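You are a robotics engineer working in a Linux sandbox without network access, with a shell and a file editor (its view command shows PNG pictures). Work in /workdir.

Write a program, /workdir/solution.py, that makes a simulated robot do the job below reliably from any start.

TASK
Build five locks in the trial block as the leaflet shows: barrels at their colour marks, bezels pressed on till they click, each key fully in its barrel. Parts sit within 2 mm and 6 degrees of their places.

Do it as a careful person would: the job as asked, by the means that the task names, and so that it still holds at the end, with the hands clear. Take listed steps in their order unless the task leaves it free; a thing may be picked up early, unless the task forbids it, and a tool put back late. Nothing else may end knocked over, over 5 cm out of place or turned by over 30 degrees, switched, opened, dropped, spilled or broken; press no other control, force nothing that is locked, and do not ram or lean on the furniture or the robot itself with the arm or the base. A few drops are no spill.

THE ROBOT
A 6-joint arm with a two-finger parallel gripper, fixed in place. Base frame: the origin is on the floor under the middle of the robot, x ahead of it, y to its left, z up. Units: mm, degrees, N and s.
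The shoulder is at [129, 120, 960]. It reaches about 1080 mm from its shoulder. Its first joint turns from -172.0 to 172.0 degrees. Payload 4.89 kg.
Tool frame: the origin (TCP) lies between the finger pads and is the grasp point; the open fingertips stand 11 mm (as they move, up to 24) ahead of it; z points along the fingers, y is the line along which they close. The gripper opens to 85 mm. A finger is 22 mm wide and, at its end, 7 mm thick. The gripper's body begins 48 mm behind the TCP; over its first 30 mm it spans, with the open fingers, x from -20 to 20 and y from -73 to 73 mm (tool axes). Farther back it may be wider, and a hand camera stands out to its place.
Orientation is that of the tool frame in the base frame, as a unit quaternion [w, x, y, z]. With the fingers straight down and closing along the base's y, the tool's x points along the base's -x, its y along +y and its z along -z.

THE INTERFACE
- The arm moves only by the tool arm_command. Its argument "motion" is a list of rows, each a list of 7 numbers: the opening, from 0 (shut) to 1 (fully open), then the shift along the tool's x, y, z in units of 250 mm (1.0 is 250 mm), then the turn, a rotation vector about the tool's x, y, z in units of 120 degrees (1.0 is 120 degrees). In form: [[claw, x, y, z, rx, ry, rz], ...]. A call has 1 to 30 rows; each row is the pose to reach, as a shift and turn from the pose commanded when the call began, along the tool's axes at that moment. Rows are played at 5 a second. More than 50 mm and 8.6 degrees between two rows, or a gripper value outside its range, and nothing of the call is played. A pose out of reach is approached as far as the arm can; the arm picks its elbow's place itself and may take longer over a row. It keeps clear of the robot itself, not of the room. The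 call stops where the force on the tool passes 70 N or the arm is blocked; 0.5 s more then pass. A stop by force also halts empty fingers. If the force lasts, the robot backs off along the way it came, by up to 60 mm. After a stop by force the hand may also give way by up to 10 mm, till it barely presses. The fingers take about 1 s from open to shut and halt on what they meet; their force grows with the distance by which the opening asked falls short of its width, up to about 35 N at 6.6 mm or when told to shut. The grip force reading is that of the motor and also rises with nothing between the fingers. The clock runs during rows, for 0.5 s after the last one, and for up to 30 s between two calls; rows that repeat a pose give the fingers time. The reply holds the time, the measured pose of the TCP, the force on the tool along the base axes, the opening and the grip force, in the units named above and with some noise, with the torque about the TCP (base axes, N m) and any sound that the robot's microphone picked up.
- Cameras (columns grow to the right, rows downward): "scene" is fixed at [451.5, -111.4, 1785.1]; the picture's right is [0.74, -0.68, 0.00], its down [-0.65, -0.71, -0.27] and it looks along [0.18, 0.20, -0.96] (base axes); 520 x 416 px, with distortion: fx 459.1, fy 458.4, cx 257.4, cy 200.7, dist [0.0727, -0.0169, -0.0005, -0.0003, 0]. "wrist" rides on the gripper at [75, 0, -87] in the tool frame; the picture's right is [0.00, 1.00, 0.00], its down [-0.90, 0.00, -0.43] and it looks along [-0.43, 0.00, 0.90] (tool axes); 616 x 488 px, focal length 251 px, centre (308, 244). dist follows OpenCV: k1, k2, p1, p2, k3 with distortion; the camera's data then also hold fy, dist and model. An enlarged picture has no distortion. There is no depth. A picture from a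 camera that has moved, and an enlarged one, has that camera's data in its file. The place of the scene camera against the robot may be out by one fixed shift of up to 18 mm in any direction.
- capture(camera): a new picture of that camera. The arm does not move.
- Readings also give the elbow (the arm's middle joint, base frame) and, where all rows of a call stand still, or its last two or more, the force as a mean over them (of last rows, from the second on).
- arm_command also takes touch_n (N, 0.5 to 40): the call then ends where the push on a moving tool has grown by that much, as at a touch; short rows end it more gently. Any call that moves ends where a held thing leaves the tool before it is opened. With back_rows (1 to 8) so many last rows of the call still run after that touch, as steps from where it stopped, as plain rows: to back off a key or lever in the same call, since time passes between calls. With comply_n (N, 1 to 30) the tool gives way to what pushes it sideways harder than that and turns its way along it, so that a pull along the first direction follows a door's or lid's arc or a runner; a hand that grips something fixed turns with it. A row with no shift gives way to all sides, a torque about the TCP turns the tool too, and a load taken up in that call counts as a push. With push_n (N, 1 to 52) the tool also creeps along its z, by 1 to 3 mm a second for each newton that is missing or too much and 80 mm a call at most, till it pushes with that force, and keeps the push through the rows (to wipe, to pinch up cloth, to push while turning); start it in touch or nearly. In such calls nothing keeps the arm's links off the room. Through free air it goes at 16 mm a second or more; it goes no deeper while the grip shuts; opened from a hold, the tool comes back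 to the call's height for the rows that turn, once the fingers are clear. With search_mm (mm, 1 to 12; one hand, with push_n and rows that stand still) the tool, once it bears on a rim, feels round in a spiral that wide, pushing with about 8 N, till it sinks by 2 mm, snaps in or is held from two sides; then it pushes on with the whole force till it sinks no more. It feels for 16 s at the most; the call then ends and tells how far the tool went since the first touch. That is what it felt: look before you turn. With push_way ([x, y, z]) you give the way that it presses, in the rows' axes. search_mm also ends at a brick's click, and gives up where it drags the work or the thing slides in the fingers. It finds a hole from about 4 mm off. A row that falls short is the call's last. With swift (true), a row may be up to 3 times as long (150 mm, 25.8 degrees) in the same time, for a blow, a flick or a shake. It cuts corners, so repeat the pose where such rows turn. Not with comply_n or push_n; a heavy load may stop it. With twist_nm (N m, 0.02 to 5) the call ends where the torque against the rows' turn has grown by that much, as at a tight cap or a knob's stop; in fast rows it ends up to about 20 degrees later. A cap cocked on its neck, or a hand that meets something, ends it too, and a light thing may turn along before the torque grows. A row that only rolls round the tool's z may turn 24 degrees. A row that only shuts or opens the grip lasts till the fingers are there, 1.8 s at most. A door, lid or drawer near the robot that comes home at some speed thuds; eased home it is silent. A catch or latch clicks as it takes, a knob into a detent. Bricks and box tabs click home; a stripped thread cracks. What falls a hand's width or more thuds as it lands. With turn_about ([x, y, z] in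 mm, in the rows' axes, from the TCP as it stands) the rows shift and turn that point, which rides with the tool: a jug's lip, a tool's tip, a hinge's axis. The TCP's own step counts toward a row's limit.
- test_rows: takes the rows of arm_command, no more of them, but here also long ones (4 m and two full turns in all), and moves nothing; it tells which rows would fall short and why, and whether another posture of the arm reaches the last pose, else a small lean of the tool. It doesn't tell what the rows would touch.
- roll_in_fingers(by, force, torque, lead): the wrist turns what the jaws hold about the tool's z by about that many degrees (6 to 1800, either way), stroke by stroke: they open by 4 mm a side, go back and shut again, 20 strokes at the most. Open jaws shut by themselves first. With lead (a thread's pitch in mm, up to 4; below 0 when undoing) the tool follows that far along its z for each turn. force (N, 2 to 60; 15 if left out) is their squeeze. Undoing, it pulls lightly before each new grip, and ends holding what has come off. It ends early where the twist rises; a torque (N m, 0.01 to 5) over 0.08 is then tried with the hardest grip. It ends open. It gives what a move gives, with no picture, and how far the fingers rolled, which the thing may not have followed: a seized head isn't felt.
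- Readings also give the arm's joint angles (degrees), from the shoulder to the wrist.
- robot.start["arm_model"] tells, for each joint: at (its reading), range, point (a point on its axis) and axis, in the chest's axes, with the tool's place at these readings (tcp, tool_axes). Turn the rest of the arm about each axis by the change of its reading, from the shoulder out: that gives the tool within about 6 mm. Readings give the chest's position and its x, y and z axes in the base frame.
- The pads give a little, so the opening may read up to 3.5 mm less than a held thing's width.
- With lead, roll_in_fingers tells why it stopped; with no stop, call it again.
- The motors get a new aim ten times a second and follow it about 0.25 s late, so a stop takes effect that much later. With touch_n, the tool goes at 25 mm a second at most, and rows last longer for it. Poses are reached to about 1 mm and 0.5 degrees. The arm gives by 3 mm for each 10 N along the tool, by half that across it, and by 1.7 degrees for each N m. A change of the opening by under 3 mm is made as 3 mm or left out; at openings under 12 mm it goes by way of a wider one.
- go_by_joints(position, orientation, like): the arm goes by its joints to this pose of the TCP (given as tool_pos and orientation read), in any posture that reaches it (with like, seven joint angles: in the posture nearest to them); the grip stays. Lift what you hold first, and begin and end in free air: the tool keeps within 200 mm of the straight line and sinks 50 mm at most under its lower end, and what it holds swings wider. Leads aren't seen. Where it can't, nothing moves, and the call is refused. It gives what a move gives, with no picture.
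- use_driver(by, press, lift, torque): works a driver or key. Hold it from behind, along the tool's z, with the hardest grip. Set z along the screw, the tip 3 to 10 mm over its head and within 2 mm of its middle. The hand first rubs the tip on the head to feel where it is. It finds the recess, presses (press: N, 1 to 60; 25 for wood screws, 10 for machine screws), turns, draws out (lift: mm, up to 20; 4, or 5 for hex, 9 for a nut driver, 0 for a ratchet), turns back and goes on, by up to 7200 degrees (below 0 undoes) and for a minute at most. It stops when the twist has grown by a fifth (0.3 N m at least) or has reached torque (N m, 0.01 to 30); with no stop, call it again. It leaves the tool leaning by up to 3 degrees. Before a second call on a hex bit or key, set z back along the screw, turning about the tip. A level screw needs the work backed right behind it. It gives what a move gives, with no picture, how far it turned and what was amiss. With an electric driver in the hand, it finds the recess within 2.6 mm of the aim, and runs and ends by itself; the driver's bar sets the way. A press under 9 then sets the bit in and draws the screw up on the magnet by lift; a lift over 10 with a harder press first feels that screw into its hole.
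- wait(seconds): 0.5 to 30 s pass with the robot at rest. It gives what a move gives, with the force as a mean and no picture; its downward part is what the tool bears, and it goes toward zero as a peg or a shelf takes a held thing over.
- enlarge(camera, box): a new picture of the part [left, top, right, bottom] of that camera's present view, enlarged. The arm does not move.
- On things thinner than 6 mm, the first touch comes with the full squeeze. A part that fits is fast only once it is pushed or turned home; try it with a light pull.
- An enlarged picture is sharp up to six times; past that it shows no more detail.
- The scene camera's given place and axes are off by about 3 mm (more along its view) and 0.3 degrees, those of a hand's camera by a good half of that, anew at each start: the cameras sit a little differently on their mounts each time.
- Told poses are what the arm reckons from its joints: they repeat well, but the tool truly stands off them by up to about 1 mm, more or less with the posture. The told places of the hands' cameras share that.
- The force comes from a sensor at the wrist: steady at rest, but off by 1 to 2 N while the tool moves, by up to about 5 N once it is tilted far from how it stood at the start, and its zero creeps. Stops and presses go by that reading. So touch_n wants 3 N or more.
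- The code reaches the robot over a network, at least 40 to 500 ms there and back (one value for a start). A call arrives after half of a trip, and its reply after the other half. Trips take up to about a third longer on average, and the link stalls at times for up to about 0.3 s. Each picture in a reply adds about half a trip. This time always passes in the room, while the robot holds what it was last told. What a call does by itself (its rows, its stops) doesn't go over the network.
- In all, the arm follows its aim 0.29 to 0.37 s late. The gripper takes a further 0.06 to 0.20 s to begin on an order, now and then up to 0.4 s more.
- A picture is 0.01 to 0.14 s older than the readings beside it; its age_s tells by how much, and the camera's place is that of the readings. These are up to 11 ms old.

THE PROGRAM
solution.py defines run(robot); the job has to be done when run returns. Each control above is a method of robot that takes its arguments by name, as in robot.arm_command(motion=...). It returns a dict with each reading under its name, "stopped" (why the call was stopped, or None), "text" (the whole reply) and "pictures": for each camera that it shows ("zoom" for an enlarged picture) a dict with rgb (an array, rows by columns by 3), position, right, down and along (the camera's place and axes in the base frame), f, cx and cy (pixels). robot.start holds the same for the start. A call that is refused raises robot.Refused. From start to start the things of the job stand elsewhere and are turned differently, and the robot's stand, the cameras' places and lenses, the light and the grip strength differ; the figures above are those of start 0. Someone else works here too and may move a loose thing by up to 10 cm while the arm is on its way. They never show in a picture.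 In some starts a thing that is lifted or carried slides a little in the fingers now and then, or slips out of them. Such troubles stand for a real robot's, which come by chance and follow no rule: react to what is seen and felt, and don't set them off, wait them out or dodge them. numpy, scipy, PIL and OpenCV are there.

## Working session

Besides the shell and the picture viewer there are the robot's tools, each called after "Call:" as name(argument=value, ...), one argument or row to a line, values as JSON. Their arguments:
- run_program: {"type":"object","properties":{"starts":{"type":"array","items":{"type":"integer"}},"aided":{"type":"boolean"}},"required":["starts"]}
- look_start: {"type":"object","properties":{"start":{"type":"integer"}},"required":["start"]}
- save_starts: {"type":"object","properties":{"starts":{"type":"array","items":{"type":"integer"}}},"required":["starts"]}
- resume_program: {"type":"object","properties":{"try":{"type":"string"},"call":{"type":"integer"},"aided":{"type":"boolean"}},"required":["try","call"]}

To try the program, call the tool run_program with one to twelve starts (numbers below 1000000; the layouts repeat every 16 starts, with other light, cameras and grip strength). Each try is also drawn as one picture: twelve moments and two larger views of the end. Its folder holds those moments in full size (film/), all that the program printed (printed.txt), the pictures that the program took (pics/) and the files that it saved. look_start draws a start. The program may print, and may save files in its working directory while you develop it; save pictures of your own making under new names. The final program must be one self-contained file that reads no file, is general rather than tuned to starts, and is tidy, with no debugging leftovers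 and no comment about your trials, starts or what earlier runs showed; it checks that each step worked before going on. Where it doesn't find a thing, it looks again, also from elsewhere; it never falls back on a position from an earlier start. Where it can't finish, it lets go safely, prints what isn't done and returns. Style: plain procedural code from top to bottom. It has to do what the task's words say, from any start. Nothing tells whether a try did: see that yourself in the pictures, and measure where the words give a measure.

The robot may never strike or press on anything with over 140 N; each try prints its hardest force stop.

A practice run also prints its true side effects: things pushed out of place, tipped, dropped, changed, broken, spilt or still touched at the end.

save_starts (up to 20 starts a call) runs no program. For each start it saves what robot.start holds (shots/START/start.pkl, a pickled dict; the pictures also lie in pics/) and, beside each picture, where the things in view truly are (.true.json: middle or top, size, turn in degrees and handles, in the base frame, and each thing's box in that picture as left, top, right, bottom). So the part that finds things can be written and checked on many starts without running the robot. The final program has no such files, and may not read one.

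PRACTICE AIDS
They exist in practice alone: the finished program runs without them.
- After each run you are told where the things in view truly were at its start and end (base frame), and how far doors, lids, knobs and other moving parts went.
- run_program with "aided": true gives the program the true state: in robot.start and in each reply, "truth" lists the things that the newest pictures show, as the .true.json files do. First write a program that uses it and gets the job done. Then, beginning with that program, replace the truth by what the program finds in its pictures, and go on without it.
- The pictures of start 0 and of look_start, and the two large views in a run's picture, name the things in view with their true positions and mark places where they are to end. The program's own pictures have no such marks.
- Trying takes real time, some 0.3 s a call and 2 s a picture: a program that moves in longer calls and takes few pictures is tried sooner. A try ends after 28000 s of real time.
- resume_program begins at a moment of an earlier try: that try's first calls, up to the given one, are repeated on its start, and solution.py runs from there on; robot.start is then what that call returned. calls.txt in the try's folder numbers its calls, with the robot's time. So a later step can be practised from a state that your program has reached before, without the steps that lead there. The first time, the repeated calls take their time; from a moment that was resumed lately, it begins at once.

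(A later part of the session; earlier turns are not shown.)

```bash
cd /workdir && cat src/h_job.py && cat dev/flip.py
```

```text
# ---------------------------------------------------------------- the job

def colour_for(job, form, place):
    return job["colours"][place] if form in (BARREL, KEY) else "grey"


def home(job, form, place):
    """The part of this form that is home in a place, or None."""
    return next((part for part in job["parts"] if part["form"] is form and part["place"] == place), None)


def off_axis(job, part, place):
    return np.linalg.norm((middle_of(part["form"], part["pose"]) - job["sockets"][place][:3, 3])[:2])


def right_side_up(job, views, part):
    """Tells the top of a bezel or a standing housing from its underside, which shows much the same edges."""
    form = part["form"]
    if not (form is BEZEL or (form is HOUSING and abs(part["pose"][2, 2]) > 0.7)):
        return part
    other = refined(job, views, form, part["pose"] @ shift(-form["length"] * Z) @ turn(180 * X), (2, 2, 1, 1, 1, 10))
    return max((part, other), key=lambda option: option["score"] - 0.05 * option["pose"][2, 2])


def inspect(job, part):
    """Looks at a loose part from close by and corrects what is known of it; gives the views."""
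    form, colour, pose = part["form"], part["colour"], part["pose"]
    point, upright = middle_of(form, pose), is_upright(pose)
    views = views_from(job, point, 200, 120, (25, 0))
    forget(job, part)
    if not views:
        raise Mishap(f"a {form['name']} lies where the camera cannot get to")
    leeway = (2, 2, 0.3, 0.3, 0.3, 10) if upright else (2, 2, 1, 5, 5, 10)
    seen = best_of([refined(job, views, form, pose, leeway),
                    located(job, views, form, [pose], lattice(span(9, 0.6), span(9, 0.6), [0]), leeway)])
    if not upright or seen["score"] < (0.4 if form is KEY else 0.55) or seen["colour"] != colour:
        seen = best_of([refined(job, views, form, seen["pose"], (2, 2, 1, 3, 3, 10)),
                        explain(job, views, point, [form], odd=True)])
    if seen["score"] < 0.55:
        seen = best_of([seen, wiggled(job, views, seen)])
        other = explain(job, views, point, [f for f in PARTS if f is not form], odd=True)
        seen = other if other and other["score"] > max(0.5, seen["score"] + 0.12) else seen
    if seen["score"] < 0.3 or not seen["colour"]:
        job["ghosts"].append(point)
        raise Mishap(f"no {form['name']} is found where one was seen", point)
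    part.update(right_side_up(job, views, seen))
    job["parts"].append(part)
    if seen["form"] is not form or seen["colour"] != colour:
        raise Mishap(f"what seemed a {colour} {form['name']} is a {seen['colour']} {seen['form']['name']}")
    if form is BARREL and abs(seen["pose"][2, 2]) < 0.7:    # its slot shows only from the cap's side
        views += views_from(job, point, 200, 120, (35,), side=seen["pose"][:3, 2])
        part["pose"] = refined(job, views, form, seen["pose"], (1, 1, 1, 3, 3, 10), [part])["pose"]
    return views


def see_seat(job, form, place):
    """The part of this form that sits in or on a place, by pictures, or None."""
    goal, leeway = seat(job, form, place), (0.8, 0.8, 2, 0.7, 0.7, 10)
    views = views_from(job, goal[:3, 3], 175, 90, (28, 0))
    if not views:
        return None
    heights = np.arange(-0.8, form["travel"] + 4, 0.4)
    part = best_of([refined(job, views, form, goal, leeway),
                    located(job, views, form, [goal], lattice(span(1, 0.5), span(1, 0.5), heights), leeway)])
    if part["score"] < (0.3 if form is KEY else 0.55):
        foot = shift(-form["length"] * Z)
        leaning = [goal @ foot @ turn(tilt * turn(way * Z)[:3, 0]) @ inverse(foot)
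                   for tilt in (7, 15, 24) for way in range(0, 360, 30)]
        offsets = lattice(span(4, 0.8), span(4, 0.8), heights[::2])
        job["ground"] = ground_map(job)
        askew = best_of([located(job, views, form, leaning, offsets, (2, 2, 2, 4, 4, 10)),
                         explain(job, views, goal[:3, 3], [form], odd=True)])
        part = askew if askew["score"] > max(0.38, part["score"] + 0.08) else part
    if part["score"] < (0.28 if form is KEY else 0.38):
        return None
    return right_side_up(job, views, part)


def finish(job, form, place, part):
    """Presses a part that was seen in its place home or turns it straight, as needed, and books it."""
    goal, colour, snaps = seat(job, form, place), colour_for(job, form, place), form in (BEZEL, KEY)
    for attempt in range(5):
        clicked = snaps and place in job["clicked"]
        if clicked and (part is None or part["score"] < 0.45):
            part = dict(form=form, pose=goal, colour=colour, score=0.45, place=None)
        if part is None:
            raise Mishap(f"no {form['name']} is seen in its place", goal[:3, 3])
        error = inverse(goal) @ part["pose"]
        if np.hypot(*error[:2, 3]) > 2 or not is_upright(error) or part["colour"] != colour:
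            break
        if snaps and attempt < 2 and (not clicked or error[2, 3] > 1.6):
            press(job, part, place)
        elif not clicked and error[2, 3] > (0.8 if snaps else 1.6):
            break
        else:
            part["pose"] = goal @ shift(error[:3, 3] * (1, 1, 0)) @ turn(heading(error[:3, 0]) * Z)
            if form is BEZEL or attempt == 4 or abs(wrapped(heading(error[:3, 0]), 180)) < 3 + attempt / 2:
                part["place"] = place
                job["clicked"].discard(place)
                break
            straighten(job, part)
        part = see_seat(job, form, place)
    job["parts"].append(part)


def lay_aside(job, part, place, views):
    """Sets a part down on a free spot, upright if the hand can turn it so; tells whether it could."""
    spots = list(free_spots(job))
    way = (way_upright(job, part, spots) or way_lying(job, part, spots, place)) if grippable(job, part) else None
    if way:
        pick(job, part, way, views)
        set_down(job, way["goals"])
    return way is not None


def make_room(job, part, place, views):
    """Lays aside a part that cannot go straight to its place, or else a close neighbour, or else drags it."""
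    def apart(other):
        return np.linalg.norm(middle_of(other["form"], other["pose"]) - middle_of(part["form"], part["pose"]))

    if not lay_aside(job, part, place, views):
        loose = [other for other in job["parts"] if other is not part and other["place"] is None]
        other = min((other for other in loose if other["form"] is not KEY), key=apart, default=None)
        if other is None or apart(other) > 40 or not lay_aside(job, other, place, inspect(job, other)):
            forget(job, part)
            drag_clear(job, apply(part["pose"], -min(part["form"]["length"] / 2, 12) * Z), sweep=False)


def choose(job, form, place):
    """The loose part that is best taken for a place, or None."""
    def effort(part):
        away = off_axis(job, part, place)
        return (10 * (away > 20) + away / 300 + 3 * (part["pose"][2, 2] < 0.98) - 2 * part["score"]
                + 4 * part.get("tries", 0))

    return min((part for part in job["parts"] if part["form"] is form and part["place"] is None
                and part["colour"] == colour_for(job, form, place)), key=effort, default=None)


def find_lost(job, form, place, point=None):
    """Looks for a part that is lost: in its place, else round a point, else on the whole table."""
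    near = point is None or np.linalg.norm((point - job["sockets"][place][:3, 3])[:2]) < 40
    part = see_seat(job, form, place) if near and is_lacking(job, form, colour_for(job, form, place)) else None
    if part and not any(overlap(part, other) for other in job["parts"] if other["place"] is None):
        finish(job, form, place, part)
    elif point is not None:
        look_around(job, point)
    elif job["riddle"] is not None:
        riddle, job["riddle"] = job["riddle"], None
        drag_clear(job, riddle, sweep=True)
        job["riddle"] = None
    else:
        survey(job)


def install(job, form, place):
    """One attempt to bring a part home."""
    part = choose(job, form, place)
    if part is None:
        return find_lost(job, form, place) if job["vain"] < 3 else None
    for other in job["parts"]:
        if other["place"] is None and other is not part and off_axis(job, other, place) < 24:
            return make_room(job, other, place, inspect(job, other))
    part["tries"] = part.get("tries", 0) + 1
    views = inspect(job, part)
    way = way_home(job, part, place)
    if way is None:
        return make_room(job, part, place, views)
    under = home(job, BARREL if form is KEY else HOUSING, place)
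    pick(job, part, way, views)
    insert(job, place, (under["form"], under["pose"]) if under else (SOCKET, job["sockets"][place]))
    let_go(job)
    finish(job, form, place, see_seat(job, form, place))


def build(job):
    """Works through the steps in their order, with several attempts at each."""
    attempts = {(k, place): 0 for k in range(len(PARTS)) for place in range(5)}
    points = []
    while True:
        steps = [(k, count // 4, place) for (k, place), count in attempts.items() if count < 24
                 and not home(job, PARTS[k], place) and (k == 0 or home(job, PARTS[k - 1], place))]
        if not steps:
            return
        k, _, place = min(steps)
        attempts[k, place] += 1
        try:
            if job["held"]:
                empty_hand(job)
            while points:
                find_lost(job, PARTS[k], place, points.pop())
            if not home(job, PARTS[k], place):
                install(job, PARTS[k], place)
        except (Mishap, job["robot"].Refused) as mishap:
            print("That did not work:", mishap.args[0])
            points, job["vain"] = points + list(mishap.args[1:]), 0


def withdraw(job):
    """Leaves the hand empty, open and clear of everything."""
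    if job["held"]:
        empty_hand(job)
    move(job, shift(max(job["base"][2] - job["aim"][2, 3], 0) * Z) @ job["aim"])
    set_grip(job, FULL_OPENING)


def succeeds(step, job):
    """Gives a step three attempts; tells whether one of them worked."""
    for attempt in range(3):
        job["attempt"] = attempt
        try:
            step(job)
            return True
        except (Mishap, job["robot"].Refused) as mishap:
            print("That did not work:", mishap.args[0])
    return False


def run(robot):
    job = begin(robot)
    if all(succeeds(step, job) for step in (find_block, read_marks, measure_camera_mount, measure_block, survey)):
        build(job)
    succeeds(withdraw, job)
    missing = [f"{form['name']} {place + 1}" for form in PARTS for place in range(5) if not home(job, form, place)]
    print("Not done: " + ", ".join(missing) if missing else "All five locks are built.")

PAD_OFFSETS=(0,-3.5,3.5,-5,5,-7,7,-8.5,8.5)
def build(job):
    variants=[(20,True,98),(12,True,98),(30,False,98),(20,False,92),(8,True,92),(30,True,104)]
    k=int(job['robot'].start['pictures']['scene']['position'][0]*10)%6
    spot=next(free_spots(job)); point=None
    for n in range(12):
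      try:
        if job['held']: empty_hand(job)
        bez=[p for p in job['parts'] if p['form'] is BEZEL]
        part=min(bez,key=lambda p:np.linalg.norm(p['pose'][:3,3]-spot))
        views=inspect(job,part)
        up=part['pose'][2,2]>0.5
        N,light,tilt=variants[k%6]
        way=None
        for yaw in (90,-90,45,-45,135,-135,180,0):
            goals=laid(BEZEL,spot,88,yaw) if up else laid(BEZEL,spot-2.5*Z,tilt,yaw)
            way=plan(job,part,goals,BEZEL['grips'],LAY_SHORT if up else 0)
            if way: break
        if not way: print('no way'); k+=1; continue
        pick(job,part,way,views)
        if up:
            set_down(job,way['goals']); forget(job,job['parts'][-1]); look_around(job,spot); continue
        k+=1
        goal,_=aim(job,[shift(2.5*Z)@g for g in way['goals']],LAY_SHORT); tool=goal@inverse(job['held']['pose']); JOB['ref']=tool
        move(job,shift(10*Z)@tool,touch_n=6); descend(job,shift(-5*Z)@tool)
        print('VARIANT',N,light,tilt,'touch at',(job['tool']-tool)[:3,3],'open',job['reply']['opening'])
        if light: set_grip(job,job['reply']['opening']-1.5); print('light',job['reply']['opening'],job['reply']['grip_force'])
        w=-unit(goal[:3,2]*(1,1,0)); pw=[float(v) for v in -job['aim'][2,:3]]
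        play(job,[job['aim']]*5,push_n=N,push_way=pw); r=job['reply']; print('  pressed',(job['tool']-tool)[:3,3],r['ft_force'],r['moment'])
        for j in range(4):
            play(job,[shift(d*w)@job['aim'] for d in (1,2,3,3)],push_n=N,push_way=pw); r=job['reply']
            print('  dragged %.1f'%((job['tool']-tool)[:3,3]@w),'dz %.1f'%(job['tool']-tool)[2,3],'F along %.1f up %.1f'%(np.array(r['ft_force'])@w,r['ft_force'][2]),r['opening'],r['stopped'])
        push(job,1,rows=4)
        v=look(job,(job['tool']@job['held']['pose'])[:3,3],70); LOG.append(('flip','bezel',job['tool']@job['held']['pose'],[dict(v,fields={},rgb=cv2.imencode('.jpg',v['rgb'],[1,96])[1])],tool,0)); print('  pic',len(LOG)-1)
        let_go(job); look_around(job,spot)
      except Mishap as m:
        print('That did not work:',m.args[0]); look_around(job,spot)
```

```bash
cd /workdir && cat src/a_head.py src/b_shapes.py src/c_motion.py
```

```text
"""Builds five locks in the trial block: housings, barrels, bezels, then keys.

Things are found by fitting the edges of their known shapes to pictures of the
wrist camera. Poses are 4 x 4 matrices in the base frame, in mm and degrees. A
part's frame has its origin in the middle of its top, z up and x along its
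grooves, slot or blade.
"""
import functools
import itertools

import cv2
import numpy as np
from scipy import ndimage
from scipy.spatial.transform import Rotation

X, Y, Z = np.eye(3)
HUES = {"red": 0.0, "yellow": 50.0, "green": 132.0, "blue": 223.0}
COLOURS = (*HUES, "white")

CAMERA_AT = np.array([75.0, 0.0, -87.4])
CAMERA_AXES = np.array([[0, 1, 0], [-0.90358, 0, -0.42842], [-0.42842, 0, 0.90358]])
SIGHT = np.array([-0.08, 0.0, 1.0])    # a line of sight that passes the fingers, in the tool frame
FULL_OPENING = 85.0
ARM_LENGTH, WRIST_ASIDE, WRIST_LINK, WRIST_TO_TCP = 817.0, 133.0, 100.0, 242.0

PITCH = 56.0            # from socket to socket
MARK_AHEAD = 32.2       # from a socket to its colour mark
PLATE_TOP = 14.0        # heights over the table
SOCKET_TOP = 34.0


class Mishap(Exception):
    """An attempt went wrong; its arguments are the reason and the points to look at again."""


# ---------------------------------------------------------------- geometry

def unit(v):
    return v / np.maximum(np.linalg.norm(v, axis=-1, keepdims=True), 1e-9)


def frame(axes=np.eye(3), origin=(0, 0, 0)):
    pose = np.eye(4)
    pose[:3, :3], pose[:3, 3] = axes, origin
    return pose


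def shift(v):
    return frame(origin=v)


def turn(v):
    return frame(Rotation.from_rotvec(np.asarray(v, float), degrees=True).as_matrix())


def inverse(pose):
    return frame(pose[:3, :3].T, -pose[:3, 3] @ pose[:3, :3])


def apply(pose, points):
    return np.asarray(points, float) @ pose[:3, :3].T + pose[:3, 3]


def turn_of(pose):
    return Rotation.from_matrix(pose[:3, :3]).as_rotvec(degrees=True)


def angle(a, b):
    return np.degrees(np.arccos(np.clip(unit(a) @ unit(b), -1, 1)))


def heading(v):
    return np.degrees(np.arctan2(v[1], v[0]))


def wrapped(degrees, period=360.0):
    return (degrees + period / 2) % period - period / 2


def lattice(*ticks):
    return np.stack(np.meshgrid(*ticks, indexing="ij"), -1).reshape(-1, len(ticks))


def span(reach, step):
    return np.arange(-np.round(reach / step), np.round(reach / step) + 1) * step


def hand_down(origin, yaw=0.0):
    """The tool with its fingers down; at yaw 0 the camera is on the robot's side."""
    return shift(origin) @ turn(yaw * Z) @ turn(180 * Y)


def fingertip(opening):
    """How far the fingertips stand ahead of the TCP."""
    return np.sqrt(57.15 ** 2 - (opening / 2 - 5) ** 2) - 32.9


# ---------------------------------------------------------------- shapes
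# An edge sample is a row: point, tangent, the normals of the two faces that
# meet there, and whether they meet in a crease. A solid is a tube (inner and
# outer radius, bottom, top) or a box (middle, half sizes).

def edge_rows(points, tangents, first, second, crease):
    columns = np.broadcast_arrays(points, tangents, first, second)
    return np.column_stack([*columns, np.full(len(points), float(crease))])


def line(a, b, first=Z, second=Z, crease=True, step=1.0):
    a, b = np.asarray(a, float), np.asarray(b, float)
    count = max(1, int(np.linalg.norm(b - a) / step))
    points = a + np.outer((np.arange(count) + 0.5) / count, b - a)
    return edge_rows(points, unit(b - a), first, second, crease)


def outline(corners, z, normal=Z):
    ends = [(*c, z) for c in corners]
    return np.vstack([line(a, b, normal, normal) for a, b in zip(ends, ends[1:] + ends[:1])])


def turned(profile, creases):
    """Edges of a body of revolution; its profile (r, z) runs out over the top and down."""
    profile = np.array(profile, float)
    normals = unit(np.diff(profile, axis=0)[:, ::-1] * [-1, 1])
    rows = []
    for i, (r, z) in enumerate(profile[1:-1], 1):
        a = np.linspace(0, 2 * np.pi, int(2 * np.pi * r), endpoint=False)
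        out = np.column_stack([np.cos(a), np.sin(a), 0 * a])
        faces = [n[0] * out + n[1] * Z for n in normals[i - 1:i + 1]]
        rows.append(edge_rows(r * out + z * Z, np.cross(Z, out), *faces, i in creases))
    for (r, top), (r_next, foot), normal in zip(profile, profile[1:], normals):
        if r == r_next and normal[0] > 0 and top - foot > 2:
            for a in np.arange(0, 360, 10):
                out, left, right = (turn((a + d) * Z)[:3, 0] for d in (0, -5, 5))
                rows.append(line(r * out + top * Z, r * out + foot * Z, left, right, False))
    return np.vstack(rows)


def slab(corners, half, rounding=0.0, step=1.0):
    """Edges of a plate with an outline (x, z), clockwise, that reaches from y = -half to half."""
    corners = np.insert(np.array(corners, float), 1, 0, axis=1)
    ahead = np.roll(corners, -1, axis=0)
    normals = unit(np.cross(ahead - corners, Y))
    rows = []
    for a, b, normal, before in zip(corners, ahead, normals, np.roll(normals, 1, axis=0)):
        for side in (Y, -Y):
            inset = half * side - 0.25 * rounding * (side + normal)
            rows.append(line(a + inset, b + inset, normal, side, step=step))
        flat = (half - rounding) * Y
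        rows.append(line(a - flat, a + flat, before, normal, not rounding, step))
    return np.vstack(rows)


def box(x0, x1, y0, y1, z0, z1):
    low, high = np.array([x0, y0, z0], float), np.array([x1, y1, z1], float)
    return (low + high) / 2, np.abs(high - low) / 2


def shape(edges, tubes=(), boxes=(), name="", **facts):
    edges = np.vstack(edges)
    points = edges[:, :3]
    points = points[np.argsort(-np.linalg.norm(points - (points.min(0) + points.max(0)) / 2, axis=1))]
    hull = points[np.unique(np.round(points / 4.5), axis=0, return_index=True)[1]]
    return dict(name=name, edges=edges, hull=hull, tubes=list(tubes), boxes=list(boxes), **facts)


def distance(form, pose, points):
    """Signed distance of points from the solids of a shape."""
    local = (points - pose[:3, 3]) @ pose[:3, :3]
    least = np.full(local.shape[:-1], np.inf)
    r = np.hypot(local[..., 0], local[..., 1])
    gaps = [np.abs(local - middle) - half for middle, half in form["boxes"]]
    gaps += [np.stack([np.maximum(r - outer, inner - r if inner else -np.inf),
                       np.maximum(local[..., 2] - top, foot - local[..., 2])], -1)
             for inner, outer, foot, top in form["tubes"]]
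    for gap in gaps:
        outside = np.sqrt((np.maximum(gap, 0) ** 2).sum(-1))
        least = np.minimum(least, outside + np.minimum(gap.max(-1), 0))
    return least


def mirrored(half):
    """A whole outline from its half with x > 0."""
    return list(half) + [(-x, v) for x, v in reversed(half)]


def fingers(opening):
    """The sides of the fingers that face the wrist camera, in the tool frame."""
    tip, rows, boxes = fingertip(opening), [], []
    for side in (1, -1):
        pad, strip, back, link = side * (opening / 2 + np.array([0, 1.6, 6.6, 12.5]))
        near, far = tip - 38.05, tip - 4.25
        rows += [line((11, y, near), (11, y, far), X, X) for y in (strip, back)]
        rows += [line((11, strip, z), (11, back, z), X, X, step=0.4) for z in (near, far)]
        boxes += [box(-11.5, 11.5, pad - 0.8 * side, back, -60, tip - 3),
                  box(-13, 9, back, link + 3 * side, -60, tip - 8)]
    return shape(rows, boxes=boxes)


@functools.lru_cache(maxsize=None)
def hand_points(opening):
    """Points on the outside of the fingers, the gripper's body and its camera, in the tool frame."""
    tip, pad = fingertip(opening), opening / 2
    levels = [(tip - k, 11, pad + 6.6) for k in (0, 3, 6)]
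    levels += [(tip - k, 11, pad + 13) for k in range(9, 36, 4)]
    levels += [(tip - 38, 14, pad + 20), (tip - 45, 14, pad + 31), (tip - 54, 20, pad + 36)]
    levels += [(z, 20, 64 + opening / 9) for z in (-42, -52, -65, -78)]
    points = []
    for z, x, y in levels:
        half = lattice(np.linspace(-x, x, 7), np.linspace(pad if z > -45 else 5, y, 4), [z])
        points += [half, half * (1, -1, 1)]
    points += [ring(45, z, count=16)[:, :3] for z in range(-80, -200, -20)]
    points.append(CAMERA_AT + lattice(span(20, 10), span(20, 10), (-30, -15, 0, 14)))
    points.append(lattice((-85, -70, -55), span(20, 10), (-135, -110, -90, -72)))
    return np.vstack(points)


def ring(r, z, normal=None, middle=(0, 0), count=12):
    """Samples on a circle, facing along `normal`, else outward."""
    a = np.linspace(0, 2 * np.pi, count, endpoint=False)
    out = np.column_stack([np.cos(a), np.sin(a), 0 * a])
    facing = out if normal is None else normal
    return edge_rows(r * out + (*middle, z), np.cross(Z, out), facing, facing, True)


def rectangle(x0, x1, y0, y1, z):
    return outline([(x0, y0), (x1, y0), (x1, y1), (x0, y1)], z)[::3]


def stepped(steps, holes=(), trim=()):
    """A fixture of boxes (x0, x1, half length, top) with rows of five holes (x, radius, top)."""
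    holes = [(x, y, r, top) for x, r, top in holes for y in span(100, 50)]
    rows = [rectangle(x0, x1, -y, y, top) for x0, x1, y, top in steps]
    rows += [ring(r, top, Z, (x, y), 16) for x, y, r, top in holes]
    return shape([*rows, *trim], boxes=[box(x0, x1, -y, y, 0, top) for x0, x1, y, top in steps], holes=holes)


BORE_ARC = [(6.4 * np.cos(a), 6.4 * np.sin(a)) for a in np.radians(np.linspace(35, 90, 7))]
BORE_HALF = mirrored([(8.2, 3.65), *BORE_ARC[:-1]])
BORE = BORE_HALF + [(-x, -y) for x, y in BORE_HALF]
SLOT = [(3.85, 1.25), (-3.85, 1.25), (-3.85, -1.25), (3.85, -1.25)]
KEY_HEAD = mirrored([(8.6, 0), (10.7, -0.8), (11.6, -3), (12.5, -17.6), (8.5, -23)])
KEY_BLADE = mirrored([(5.1, -23), (5.1, -27), (3.5, -27), (3.5, -34), (2.4, -41.5),
                      (3.5, -45), (2.4, -52.6), (0.2, -56.3)])
KEY_EYE = mirrored([(4.1, -2.4), (4.1, -5.6)])

MARKS = [rectangle(-42.5, -22, y - 17, y + 17, PLATE_TOP) for y in span(2 * PITCH, PITCH)]
BOLTS = [ring(4.5, PLATE_TOP + 2, Z, middle) for middle in lattice((-36, 12), (-152, 152))]
PLATE = stepped([(-48.5, 24.5, 164.5, PLATE_TOP)], trim=MARKS + BOLTS)
TRAY_FLOOR = (-60, 60, 125, 8)
HOLED_TRAY = stepped([TRAY_FLOOR, (18, 52, 120, 19), (-47, -23, 120, 22)],
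                     holes=[(35, 10.25, 19), (-35, 6.5, 22)])
KEY_TRAY = stepped([TRAY_FLOOR, (23, 47, 120, 31)])
KEY_ROW = (35.0, 64.4)   # x and height of the keys' tops in their tray
LEAFLET = shape([line((0, -225, z), (0, 225, z), step=20) for z in span(160, 20) + 160],
                boxes=[box(0, 150, -225, 225, 0, 320)])
LEAFLET_LEAN = turn(24 * Y)

SOCKET = shape(
    [turned([(0, -13.5), (5.7, -13.5), (9.93, -13.5), (9.93, -1.5), (11.33, 0), (14, 0),
             (15, -1), (15, -20), (0, -20)], creases=(1, 3, 4, 5, 6))],
    tubes=[(9.93, 15, -20, -1), (11.33, 14, -2, 0)], name="socket")
HOUSING = shape(
    [turned([(0, 0), (10.7, 0), (11.45, -0.6), (11.45, -2.1), (9.55, -2.1), (9.55, -23.2),
             (8.8, -24), (0, -24)], creases=(1, 2, 3, 6)),
     outline(BORE, 0), outline(BORE, -24, -Z)],
    tubes=[(0, 11.4, -2, -0.6), (0, 9.5, -23.6, 0)], name="housing", length=24.0, radius=11.5,
    skin=np.vstack([ring(9.6, 0, Z, count=24), ring(9.5, -12), ring(8.3, -24, -Z)]))
BARREL_BODY = turned([(0, 0), (6.9, 0), (7.2, -0.6), (7.2, -3.9), (6.2, -3.9), (6.2, -28.2), (5.4, -29),
                      (4, -29), (4, -30.6), (3.5, -30.6), (3.5, -33), (0, -33)], creases=(1, 3, 4))
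BARREL = shape(   # the bare metal mirrors the table, so the coloured cap and its slot count thrice
    [BARREL_BODY, *[BARREL_BODY[BARREL_BODY[:, 2] > -4.1]] * 2, *[outline(SLOT, 0)] * 3],
    tubes=[(0, 7.1, -3.9, -0.2), (0, 6.2, -28.6, 0), (0, 3.5, -33, 0)], name="barrel", length=33.0,
    radius=7.5, skin=np.vstack([ring(4.8, 0, Z, count=24), ring(7.2, -2.2, count=24)]))
BEZEL = shape(
    [turned([(5.93, -1.4), (5.93, 0), (10.5, -0.1), (12.6, -0.9), (13.8, -3), (13.8, -8.6), (13.5, -9.2),
             (13.1, -9.9), (12.6, -9.9), (11.75, -9), (11.75, -5.9), (7.8, -5.9), (7.8, -1.4), (5.93, -1.4),
             (5.93, 0)], creases=(1, 3, 6, 8, 9, 10, 11))],
    tubes=[(12.7, 13.7, -9, -3), (11.9, 13, -8.9, -3), (7.9, 12.5, -5.8, -1), (6, 10, -1.3, -0.1)],
    name="bezel", length=9.9, radius=13.8,
    skin=np.vstack([ring(8.5, 0, Z, count=24), ring(13.8, -5), ring(10, -5.9, -Z)]))
KEY = shape(
    [slab(KEY_HEAD, 3, rounding=1.0), slab(KEY_BLADE, 1)]
    + [line((a[0], y, a[1]), (b[0], y, b[1]), y / 3 * Y, y / 3 * Y)
       for a, b in zip(KEY_EYE, KEY_EYE[1:] + KEY_EYE[:1]) for y in (3, -3)],
    boxes=[box(-11.4, 11.4, -2.8, 2.8, -19, -0.8), box(-8.5, 8.5, -2.8, 2.8, -22.8, -0.2),
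           box(-2.4, 2.4, -1, 1, -53, -22)], name="key", length=56.4, radius=12.5,
    skin=np.vstack([line((-8, 0, 0), (8, 0, 0))]
                   + [line((-8, y, -12), (8, y, -12), y / 3 * Y, y / 3 * Y) for y in (3, -3)]
                   + [line((x, 0, -6), (x, 0, -16), x / 12 * X, x / 12 * X) for x in (12, -12)]))
PARTS = (HOUSING, BARREL, BEZEL, KEY)


def grip(hold, width, sinks, tilts=span(70, 5), lengthwise=False):
    """Where a part may be gripped.

    hold: how far under its top. width: what lies between the pads. sinks: how far the fingertips
    may reach past the hold. tilts: of the tool about the line along which it closes. lengthwise:
    with one pad on each end of the part.
    """
    return dict(hold=hold, width=width, sinks=sinks, tilts=tilts, lengthwise=lengthwise)


def end_grip(form, sinks):
    return grip(form["length"] / 2, form["length"], sinks, span(180, 5), lengthwise=True)


# seat: the height of a part's top over the socket's when it is home. travel: how far it goes in.
# proud: how far short of home it stays till it is pressed. guided: how far short it may be let
# go. flats: the turns about its axis at which it lies squarely between the pads. The first grip
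# takes a part home, the others serve to lay it aside.
FROM_BELOW = np.r_[-180:-84:5, 85:180:5]
HOUSING.update(seat=9.1, travel=15.0, proud=0.0, guided=10.0, flats=np.arange(22.5, 360, 45),
               grips=[grip(1.2, 22.9, (5.5, 3.5)), grip(17, 19.1, (4, 1), FROM_BELOW),
                      end_grip(HOUSING, (7, 4))])
BARREL.update(seat=13.0, travel=29.0, proud=0.0, guided=17.0, flats=np.arange(11.25, 360, 22.5),
              grips=[grip(2.3, 14.5, (3.5, 2.7, 2)), grip(18, 12.4, (4, 1), FROM_BELOW),
                     end_grip(BARREL, (4.5, 2.5))])
BEZEL.update(seat=14.9, travel=6.2, proud=1.3, guided=1.6, flats=np.arange(0, 360, 15),
             grips=[grip(5.3, 27.6, (2.2, 1), span(180, 5)), grip(7.3, 27.6, (2.2, 1), FROM_BELOW)])
KEY.update(seat=40.1, travel=29.4, proud=0.0, guided=22.0, flats=(90, 270),
           grips=[grip(11, 24.0, (7, 4, 1.8, 0.3), span(120, 5))])

# ---------------------------------------------------------------- moving and looking

def note(job, reply):
    w, x, y, z = reply["orientation"]
    job["tool"] = frame(Rotation.from_quat([x, y, z, w]).as_matrix(), reply["tool_pos"])
    job["reply"] = reply
    heard = " ".join(text for text in reply["text"].splitlines() if text.startswith("heard"))
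    if job["sockets"] and ("snap" in heard or "click" in heard):
        tip = apply(job["tool"], fingertip(reply["opening"]) * Z)
        job["clicked"].add(int(np.argmin([np.linalg.norm(pose[:3, 3] - tip) for pose in job["sockets"]])))
    return reply


def between(a, b, share):
    return frame(turn(share * turn_of(b @ inverse(a)))[:3, :3] @ a[:3, :3],
                 a[:3, 3] + share * (b[:3, 3] - a[:3, 3]))


def straight(a, b, step=45.0, swing=8.0):
    """Poses for the rows that lead from a to b."""
    count = max(np.linalg.norm(b[:3, 3] - a[:3, 3]) / step,
                np.linalg.norm(turn_of(b @ inverse(a))) / swing, 1)
    count = int(np.ceil(count))
    return [between(a, b, (k + 1) / count) for k in range(count)]


def rows_for(job, poses):
    steps = [inverse(job["aim"]) @ pose for pose in poses]
    return [[job["grip"] / FULL_OPENING, *map(float, s[:3, 3] / 250), *map(float, turn_of(s) / 120)]
            for s in steps]


def play(job, poses, **options):
    """Runs the tool through these poses and keeps track of the pose that is commanded."""
    while poses:
        poses = straight(job["aim"], poses[0], 48, 8.3)[:-1] + poses
        chunk, poses = poses[:30], poses[30:]
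        reply = note(job, job["robot"].arm_command(motion=rows_for(job, chunk), **options))
        off = np.linalg.norm(job["tool"][:3, 3] - chunk[-1][:3, 3])
        free = np.linalg.norm(reply["ft_force"]) < 6
        share = 1 if reply["stopped"] or "push_n" in options or (free and off > 1.1) else 0.25 * free
        job["aim"] = between(chunk[-1], job["tool"], share)
        if reply["stopped"] and job["held"] and "touch_n" not in options:
            note(job, job["robot"].wait(seconds=0.7))
        if job["held"] and job["reply"]["opening"] < job["held"]["width"] - 5:
            held, job["held"] = job["held"], None
            raise Mishap(f"a {held['form']['name']} slipped out of the fingers", (job["tool"] @ held["pose"])[:3, 3])
        if reply["stopped"]:
            break
    return reply


def move(job, target, step=45.0, **options):
    return play(job, straight(job["aim"], target, step), **options)


def set_grip(job, opening):
    job["grip"] = float(np.clip(opening, 0, FULL_OPENING))
    return play(job, [job["aim"]] * 2)["opening"]


def posture(job, tool):
    """For a pose of the tool: how far the arm is stretched, its last joint's angle, its wrist's joints."""
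    wrist = apply(tool, (0, 0, -WRIST_TO_TCP))
    out = wrist - job["base"]
    bearing = heading(out) - np.degrees(np.arcsin(WRIST_ASIDE / max(np.hypot(*out[:2]), WRIST_ASIDE)))
    across = turn(bearing * Z)[:3, 1]
    link = unit(np.cross(tool[:3, 2], across))
    first = wrist - WRIST_LINK * link - WRIST_ASIDE * across
    roll = np.degrees(np.arctan2(link @ tool[:3, 1], -link @ tool[:3, 0]))
    return np.linalg.norm(first - job["base"]) / ARM_LENGTH, roll, np.array([wrist, wrist - WRIST_LINK * link, first])


def things(job, but=()):
    """All that is known to stand on the table, as (shape, pose)."""
    parts = [(p["form"], p["pose"]) for p in job["parts"] if not any(p is other for other in but)]
    return [job["leaflet"], *job["fixtures"], *((SOCKET, pose) for pose in job["sockets"]), *parts]


def gap(job, points, obstacles, enough=10.0):
    """The least distance of some points from the table and the obstacles, up to `enough`."""
    least = min(enough, points[:, 2].min() - job["block"][2, 3])
    for form, pose in obstacles:
        near = points[np.abs(points - pose[:3, 3]).max(1) < 60 + enough] if form["name"] else points
        if len(near):
            least = min(least, distance(form, pose, near).min())
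    return least


def arm_fits(job, tool, obstacles, slack=0.0):
    stretch, roll, joints = posture(job, tool)
    return (0.4 < stretch < 0.98 + 0.01 * slack and abs(roll) < 165 + 5 * slack
            and gap(job, joints, obstacles, 70) > 62 - 3 * slack)


def moving_points(job):
    """Points on the hand and on what it holds, in the tool frame."""
    held = job["held"]
    if held is None:
        return hand_points(job["grip"])
    return np.vstack([hand_points(held["width"]), apply(held["pose"], held["form"]["hull"])])


def raised(job, tool, height):
    """The tool straight above this pose, with nothing of it lower than `height` over the table."""
    return shift(max(job["block"][2, 3] + height - apply(tool, moving_points(job))[:, 2].min(), 0) * Z) @ tool


def swept(job, a, b, step):
    """Poses for the rows from a to b, such that the last joint turns evenly, within its range."""
    swing = np.cross(a[:3, 2], b[:3, 2])
    swing = unit(swing) * angle(a[:3, 2], b[:3, 2])
    rolls = posture(job, a)[1], posture(job, b)[1]
    for count in itertools.count(1):
        poses = [a]
        for share in np.arange(1, count + 1) / count:
            pose = frame(turn(share * swing)[:3, :3] @ a[:3, :3], between(a, b, share)[:3, 3])
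            poses.append(pose @ turn((np.interp(share, (0, 1), rolls) - posture(job, pose)[1]) * Z))
        if all(len(straight(p, q, step)) == 1 for p, q in zip(poses, poses[1:])):
            return poses[1:]


def travel(job, target):
    """Goes up, across what stands in between (round the leaflet, if need be) and down to the target."""
    obstacles, points, ahead = things(job), moving_points(job), job["block"][:3, 0]
    step = 25.0 if job["held"] else 45.0
    for detour, height in itertools.product((False, True), (46, 60, 80, 100, 125, 150)):
        ends = [raised(job, pose, height) for pose in (job["aim"], target)]
        fronts = [shift(-detour * max((p[:3, 3] - job["block"][:3, 3]) @ ahead + 60, 0) * ahead) @ p for p in ends]
        path = (straight(ends[0], fronts[0], step) * detour + swept(job, *fronts, step)
                + straight(fronts[1], ends[1], step) * detour)
        checks = [between(a, b, share) for a, b in zip(ends[:1] + path, path) for share in (0.5, 1)]
        if all(gap(job, apply(pose, points), obstacles, 15) > 14 for pose in checks):
            break
    up, down = (straight(a, b, step) + [b] if np.linalg.norm(a - b) > 0.1 else [] for a, b in
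                ((job["aim"], ends[0]), (ends[1], target)))
    reply = play(job, up + path + path[-1:] * bool(down) + down[:-1])
    if reply["stopped"] or np.linalg.norm(job["tool"][:3, 3] - target[:3, 3]) > 8:
        raise Mishap("the arm did not get where it was sent", job["tool"][:3, 3])


def viewpoint(job, point, away, least_lean=0, side=None):
    """A pose of the tool from which the camera sees the point, as steeply as the arm and the room allow.

    The hand leans to the given side, else toward the robot.
    """
    sides = (-job["block"][:3, 0], job["base"] - point) if side is None else (side,)
    upright, obstacles = hand_down((0, 0, 0)) @ shift(-CAMERA_AT - away * SIGHT), things(job)
    for lean, way in itertools.product(range(least_lean, 60, 5), sides):
        tool = shift(point) @ turn(lean * unit(np.cross(Z, way))) @ upright
        if (arm_fits(job, tool, obstacles)
                and gap(job, apply(tool, hand_points(job["grip"])), obstacles, 30) > 25):
            return tool
    return None


def wrist_view(job, picture):
    """A wrist picture, placed by the tool's reading and the camera's measured mount."""
    view = view_of(picture)
    view["tool"] = frame(view["axes"].T @ CAMERA_AXES, job["tool"][:3, 3])
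    view["at"] = apply(view["tool"], job["camera_at"])
    view["hiders"] = [(fingers(job["reply"]["opening"]), view["tool"])]
    return view


def look(job, point, width):
    """An enlarged wrist picture round a point, about `width` mm across."""
    whole = job["robot"].start["pictures"]["wrist"]
    size = np.array(whole["rgb"].shape[1::-1])
    camera = dict(at=apply(job["tool"], job["camera_at"]), axes=CAMERA_AXES @ job["tool"][:3, :3].T,
                  f=whole["f"], centre=size / 2)
    half = size / 2 * np.clip(width / mm_per_pixel(camera, point) / size[0], 1 / 6, 0.9)
    middle = np.clip(project(camera, point), half, size - half)
    reply = job["robot"].enlarge(camera="wrist", box=[float(v) for v in (*middle - half, *middle + half)])
    return wrist_view(job, reply["pictures"]["zoom"])


def views_from(job, point, away, width, leans=(0,), side=None):
    """Pictures of a point, taken with the hand at several leans."""
    job["grip"], views = max(job["grip"], 50.0), []
    for lean in leans:
        tool = viewpoint(job, point, away, lean, side)
        if tool is not None:
            travel(job, tool)
            views.append(look(job, point, width))
    return views


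def measure_camera_mount(job):
    """Finds where the wrist camera truly sits, from the fingers in its picture."""
    form = fingers(set_grip(job, (40, 34, 46)[job["attempt"]]))
    view = look(job, apply(job["tool"], (11, 0, 0)), 75)
    view["hiders"] = []
    offsets = lattice(span(6, 0.4), span(6, 0.4), span(9, 0.5))
    best = offsets[match([view], form, view["tool"], offsets, grain=0.4).argmax()]
    seen = fit([view], form, shift(best) @ view["tool"], (0.6, 0.4, 0.3, 0.2), SHIFT_ONLY)
    if match([view], form, seen)[0] < 0.4:
        raise Mishap("the fingers are not seen in the wrist camera")
    job["camera_at"] = job["camera_at"] - apply(inverse(view["tool"]), seen[:3, 3])
```

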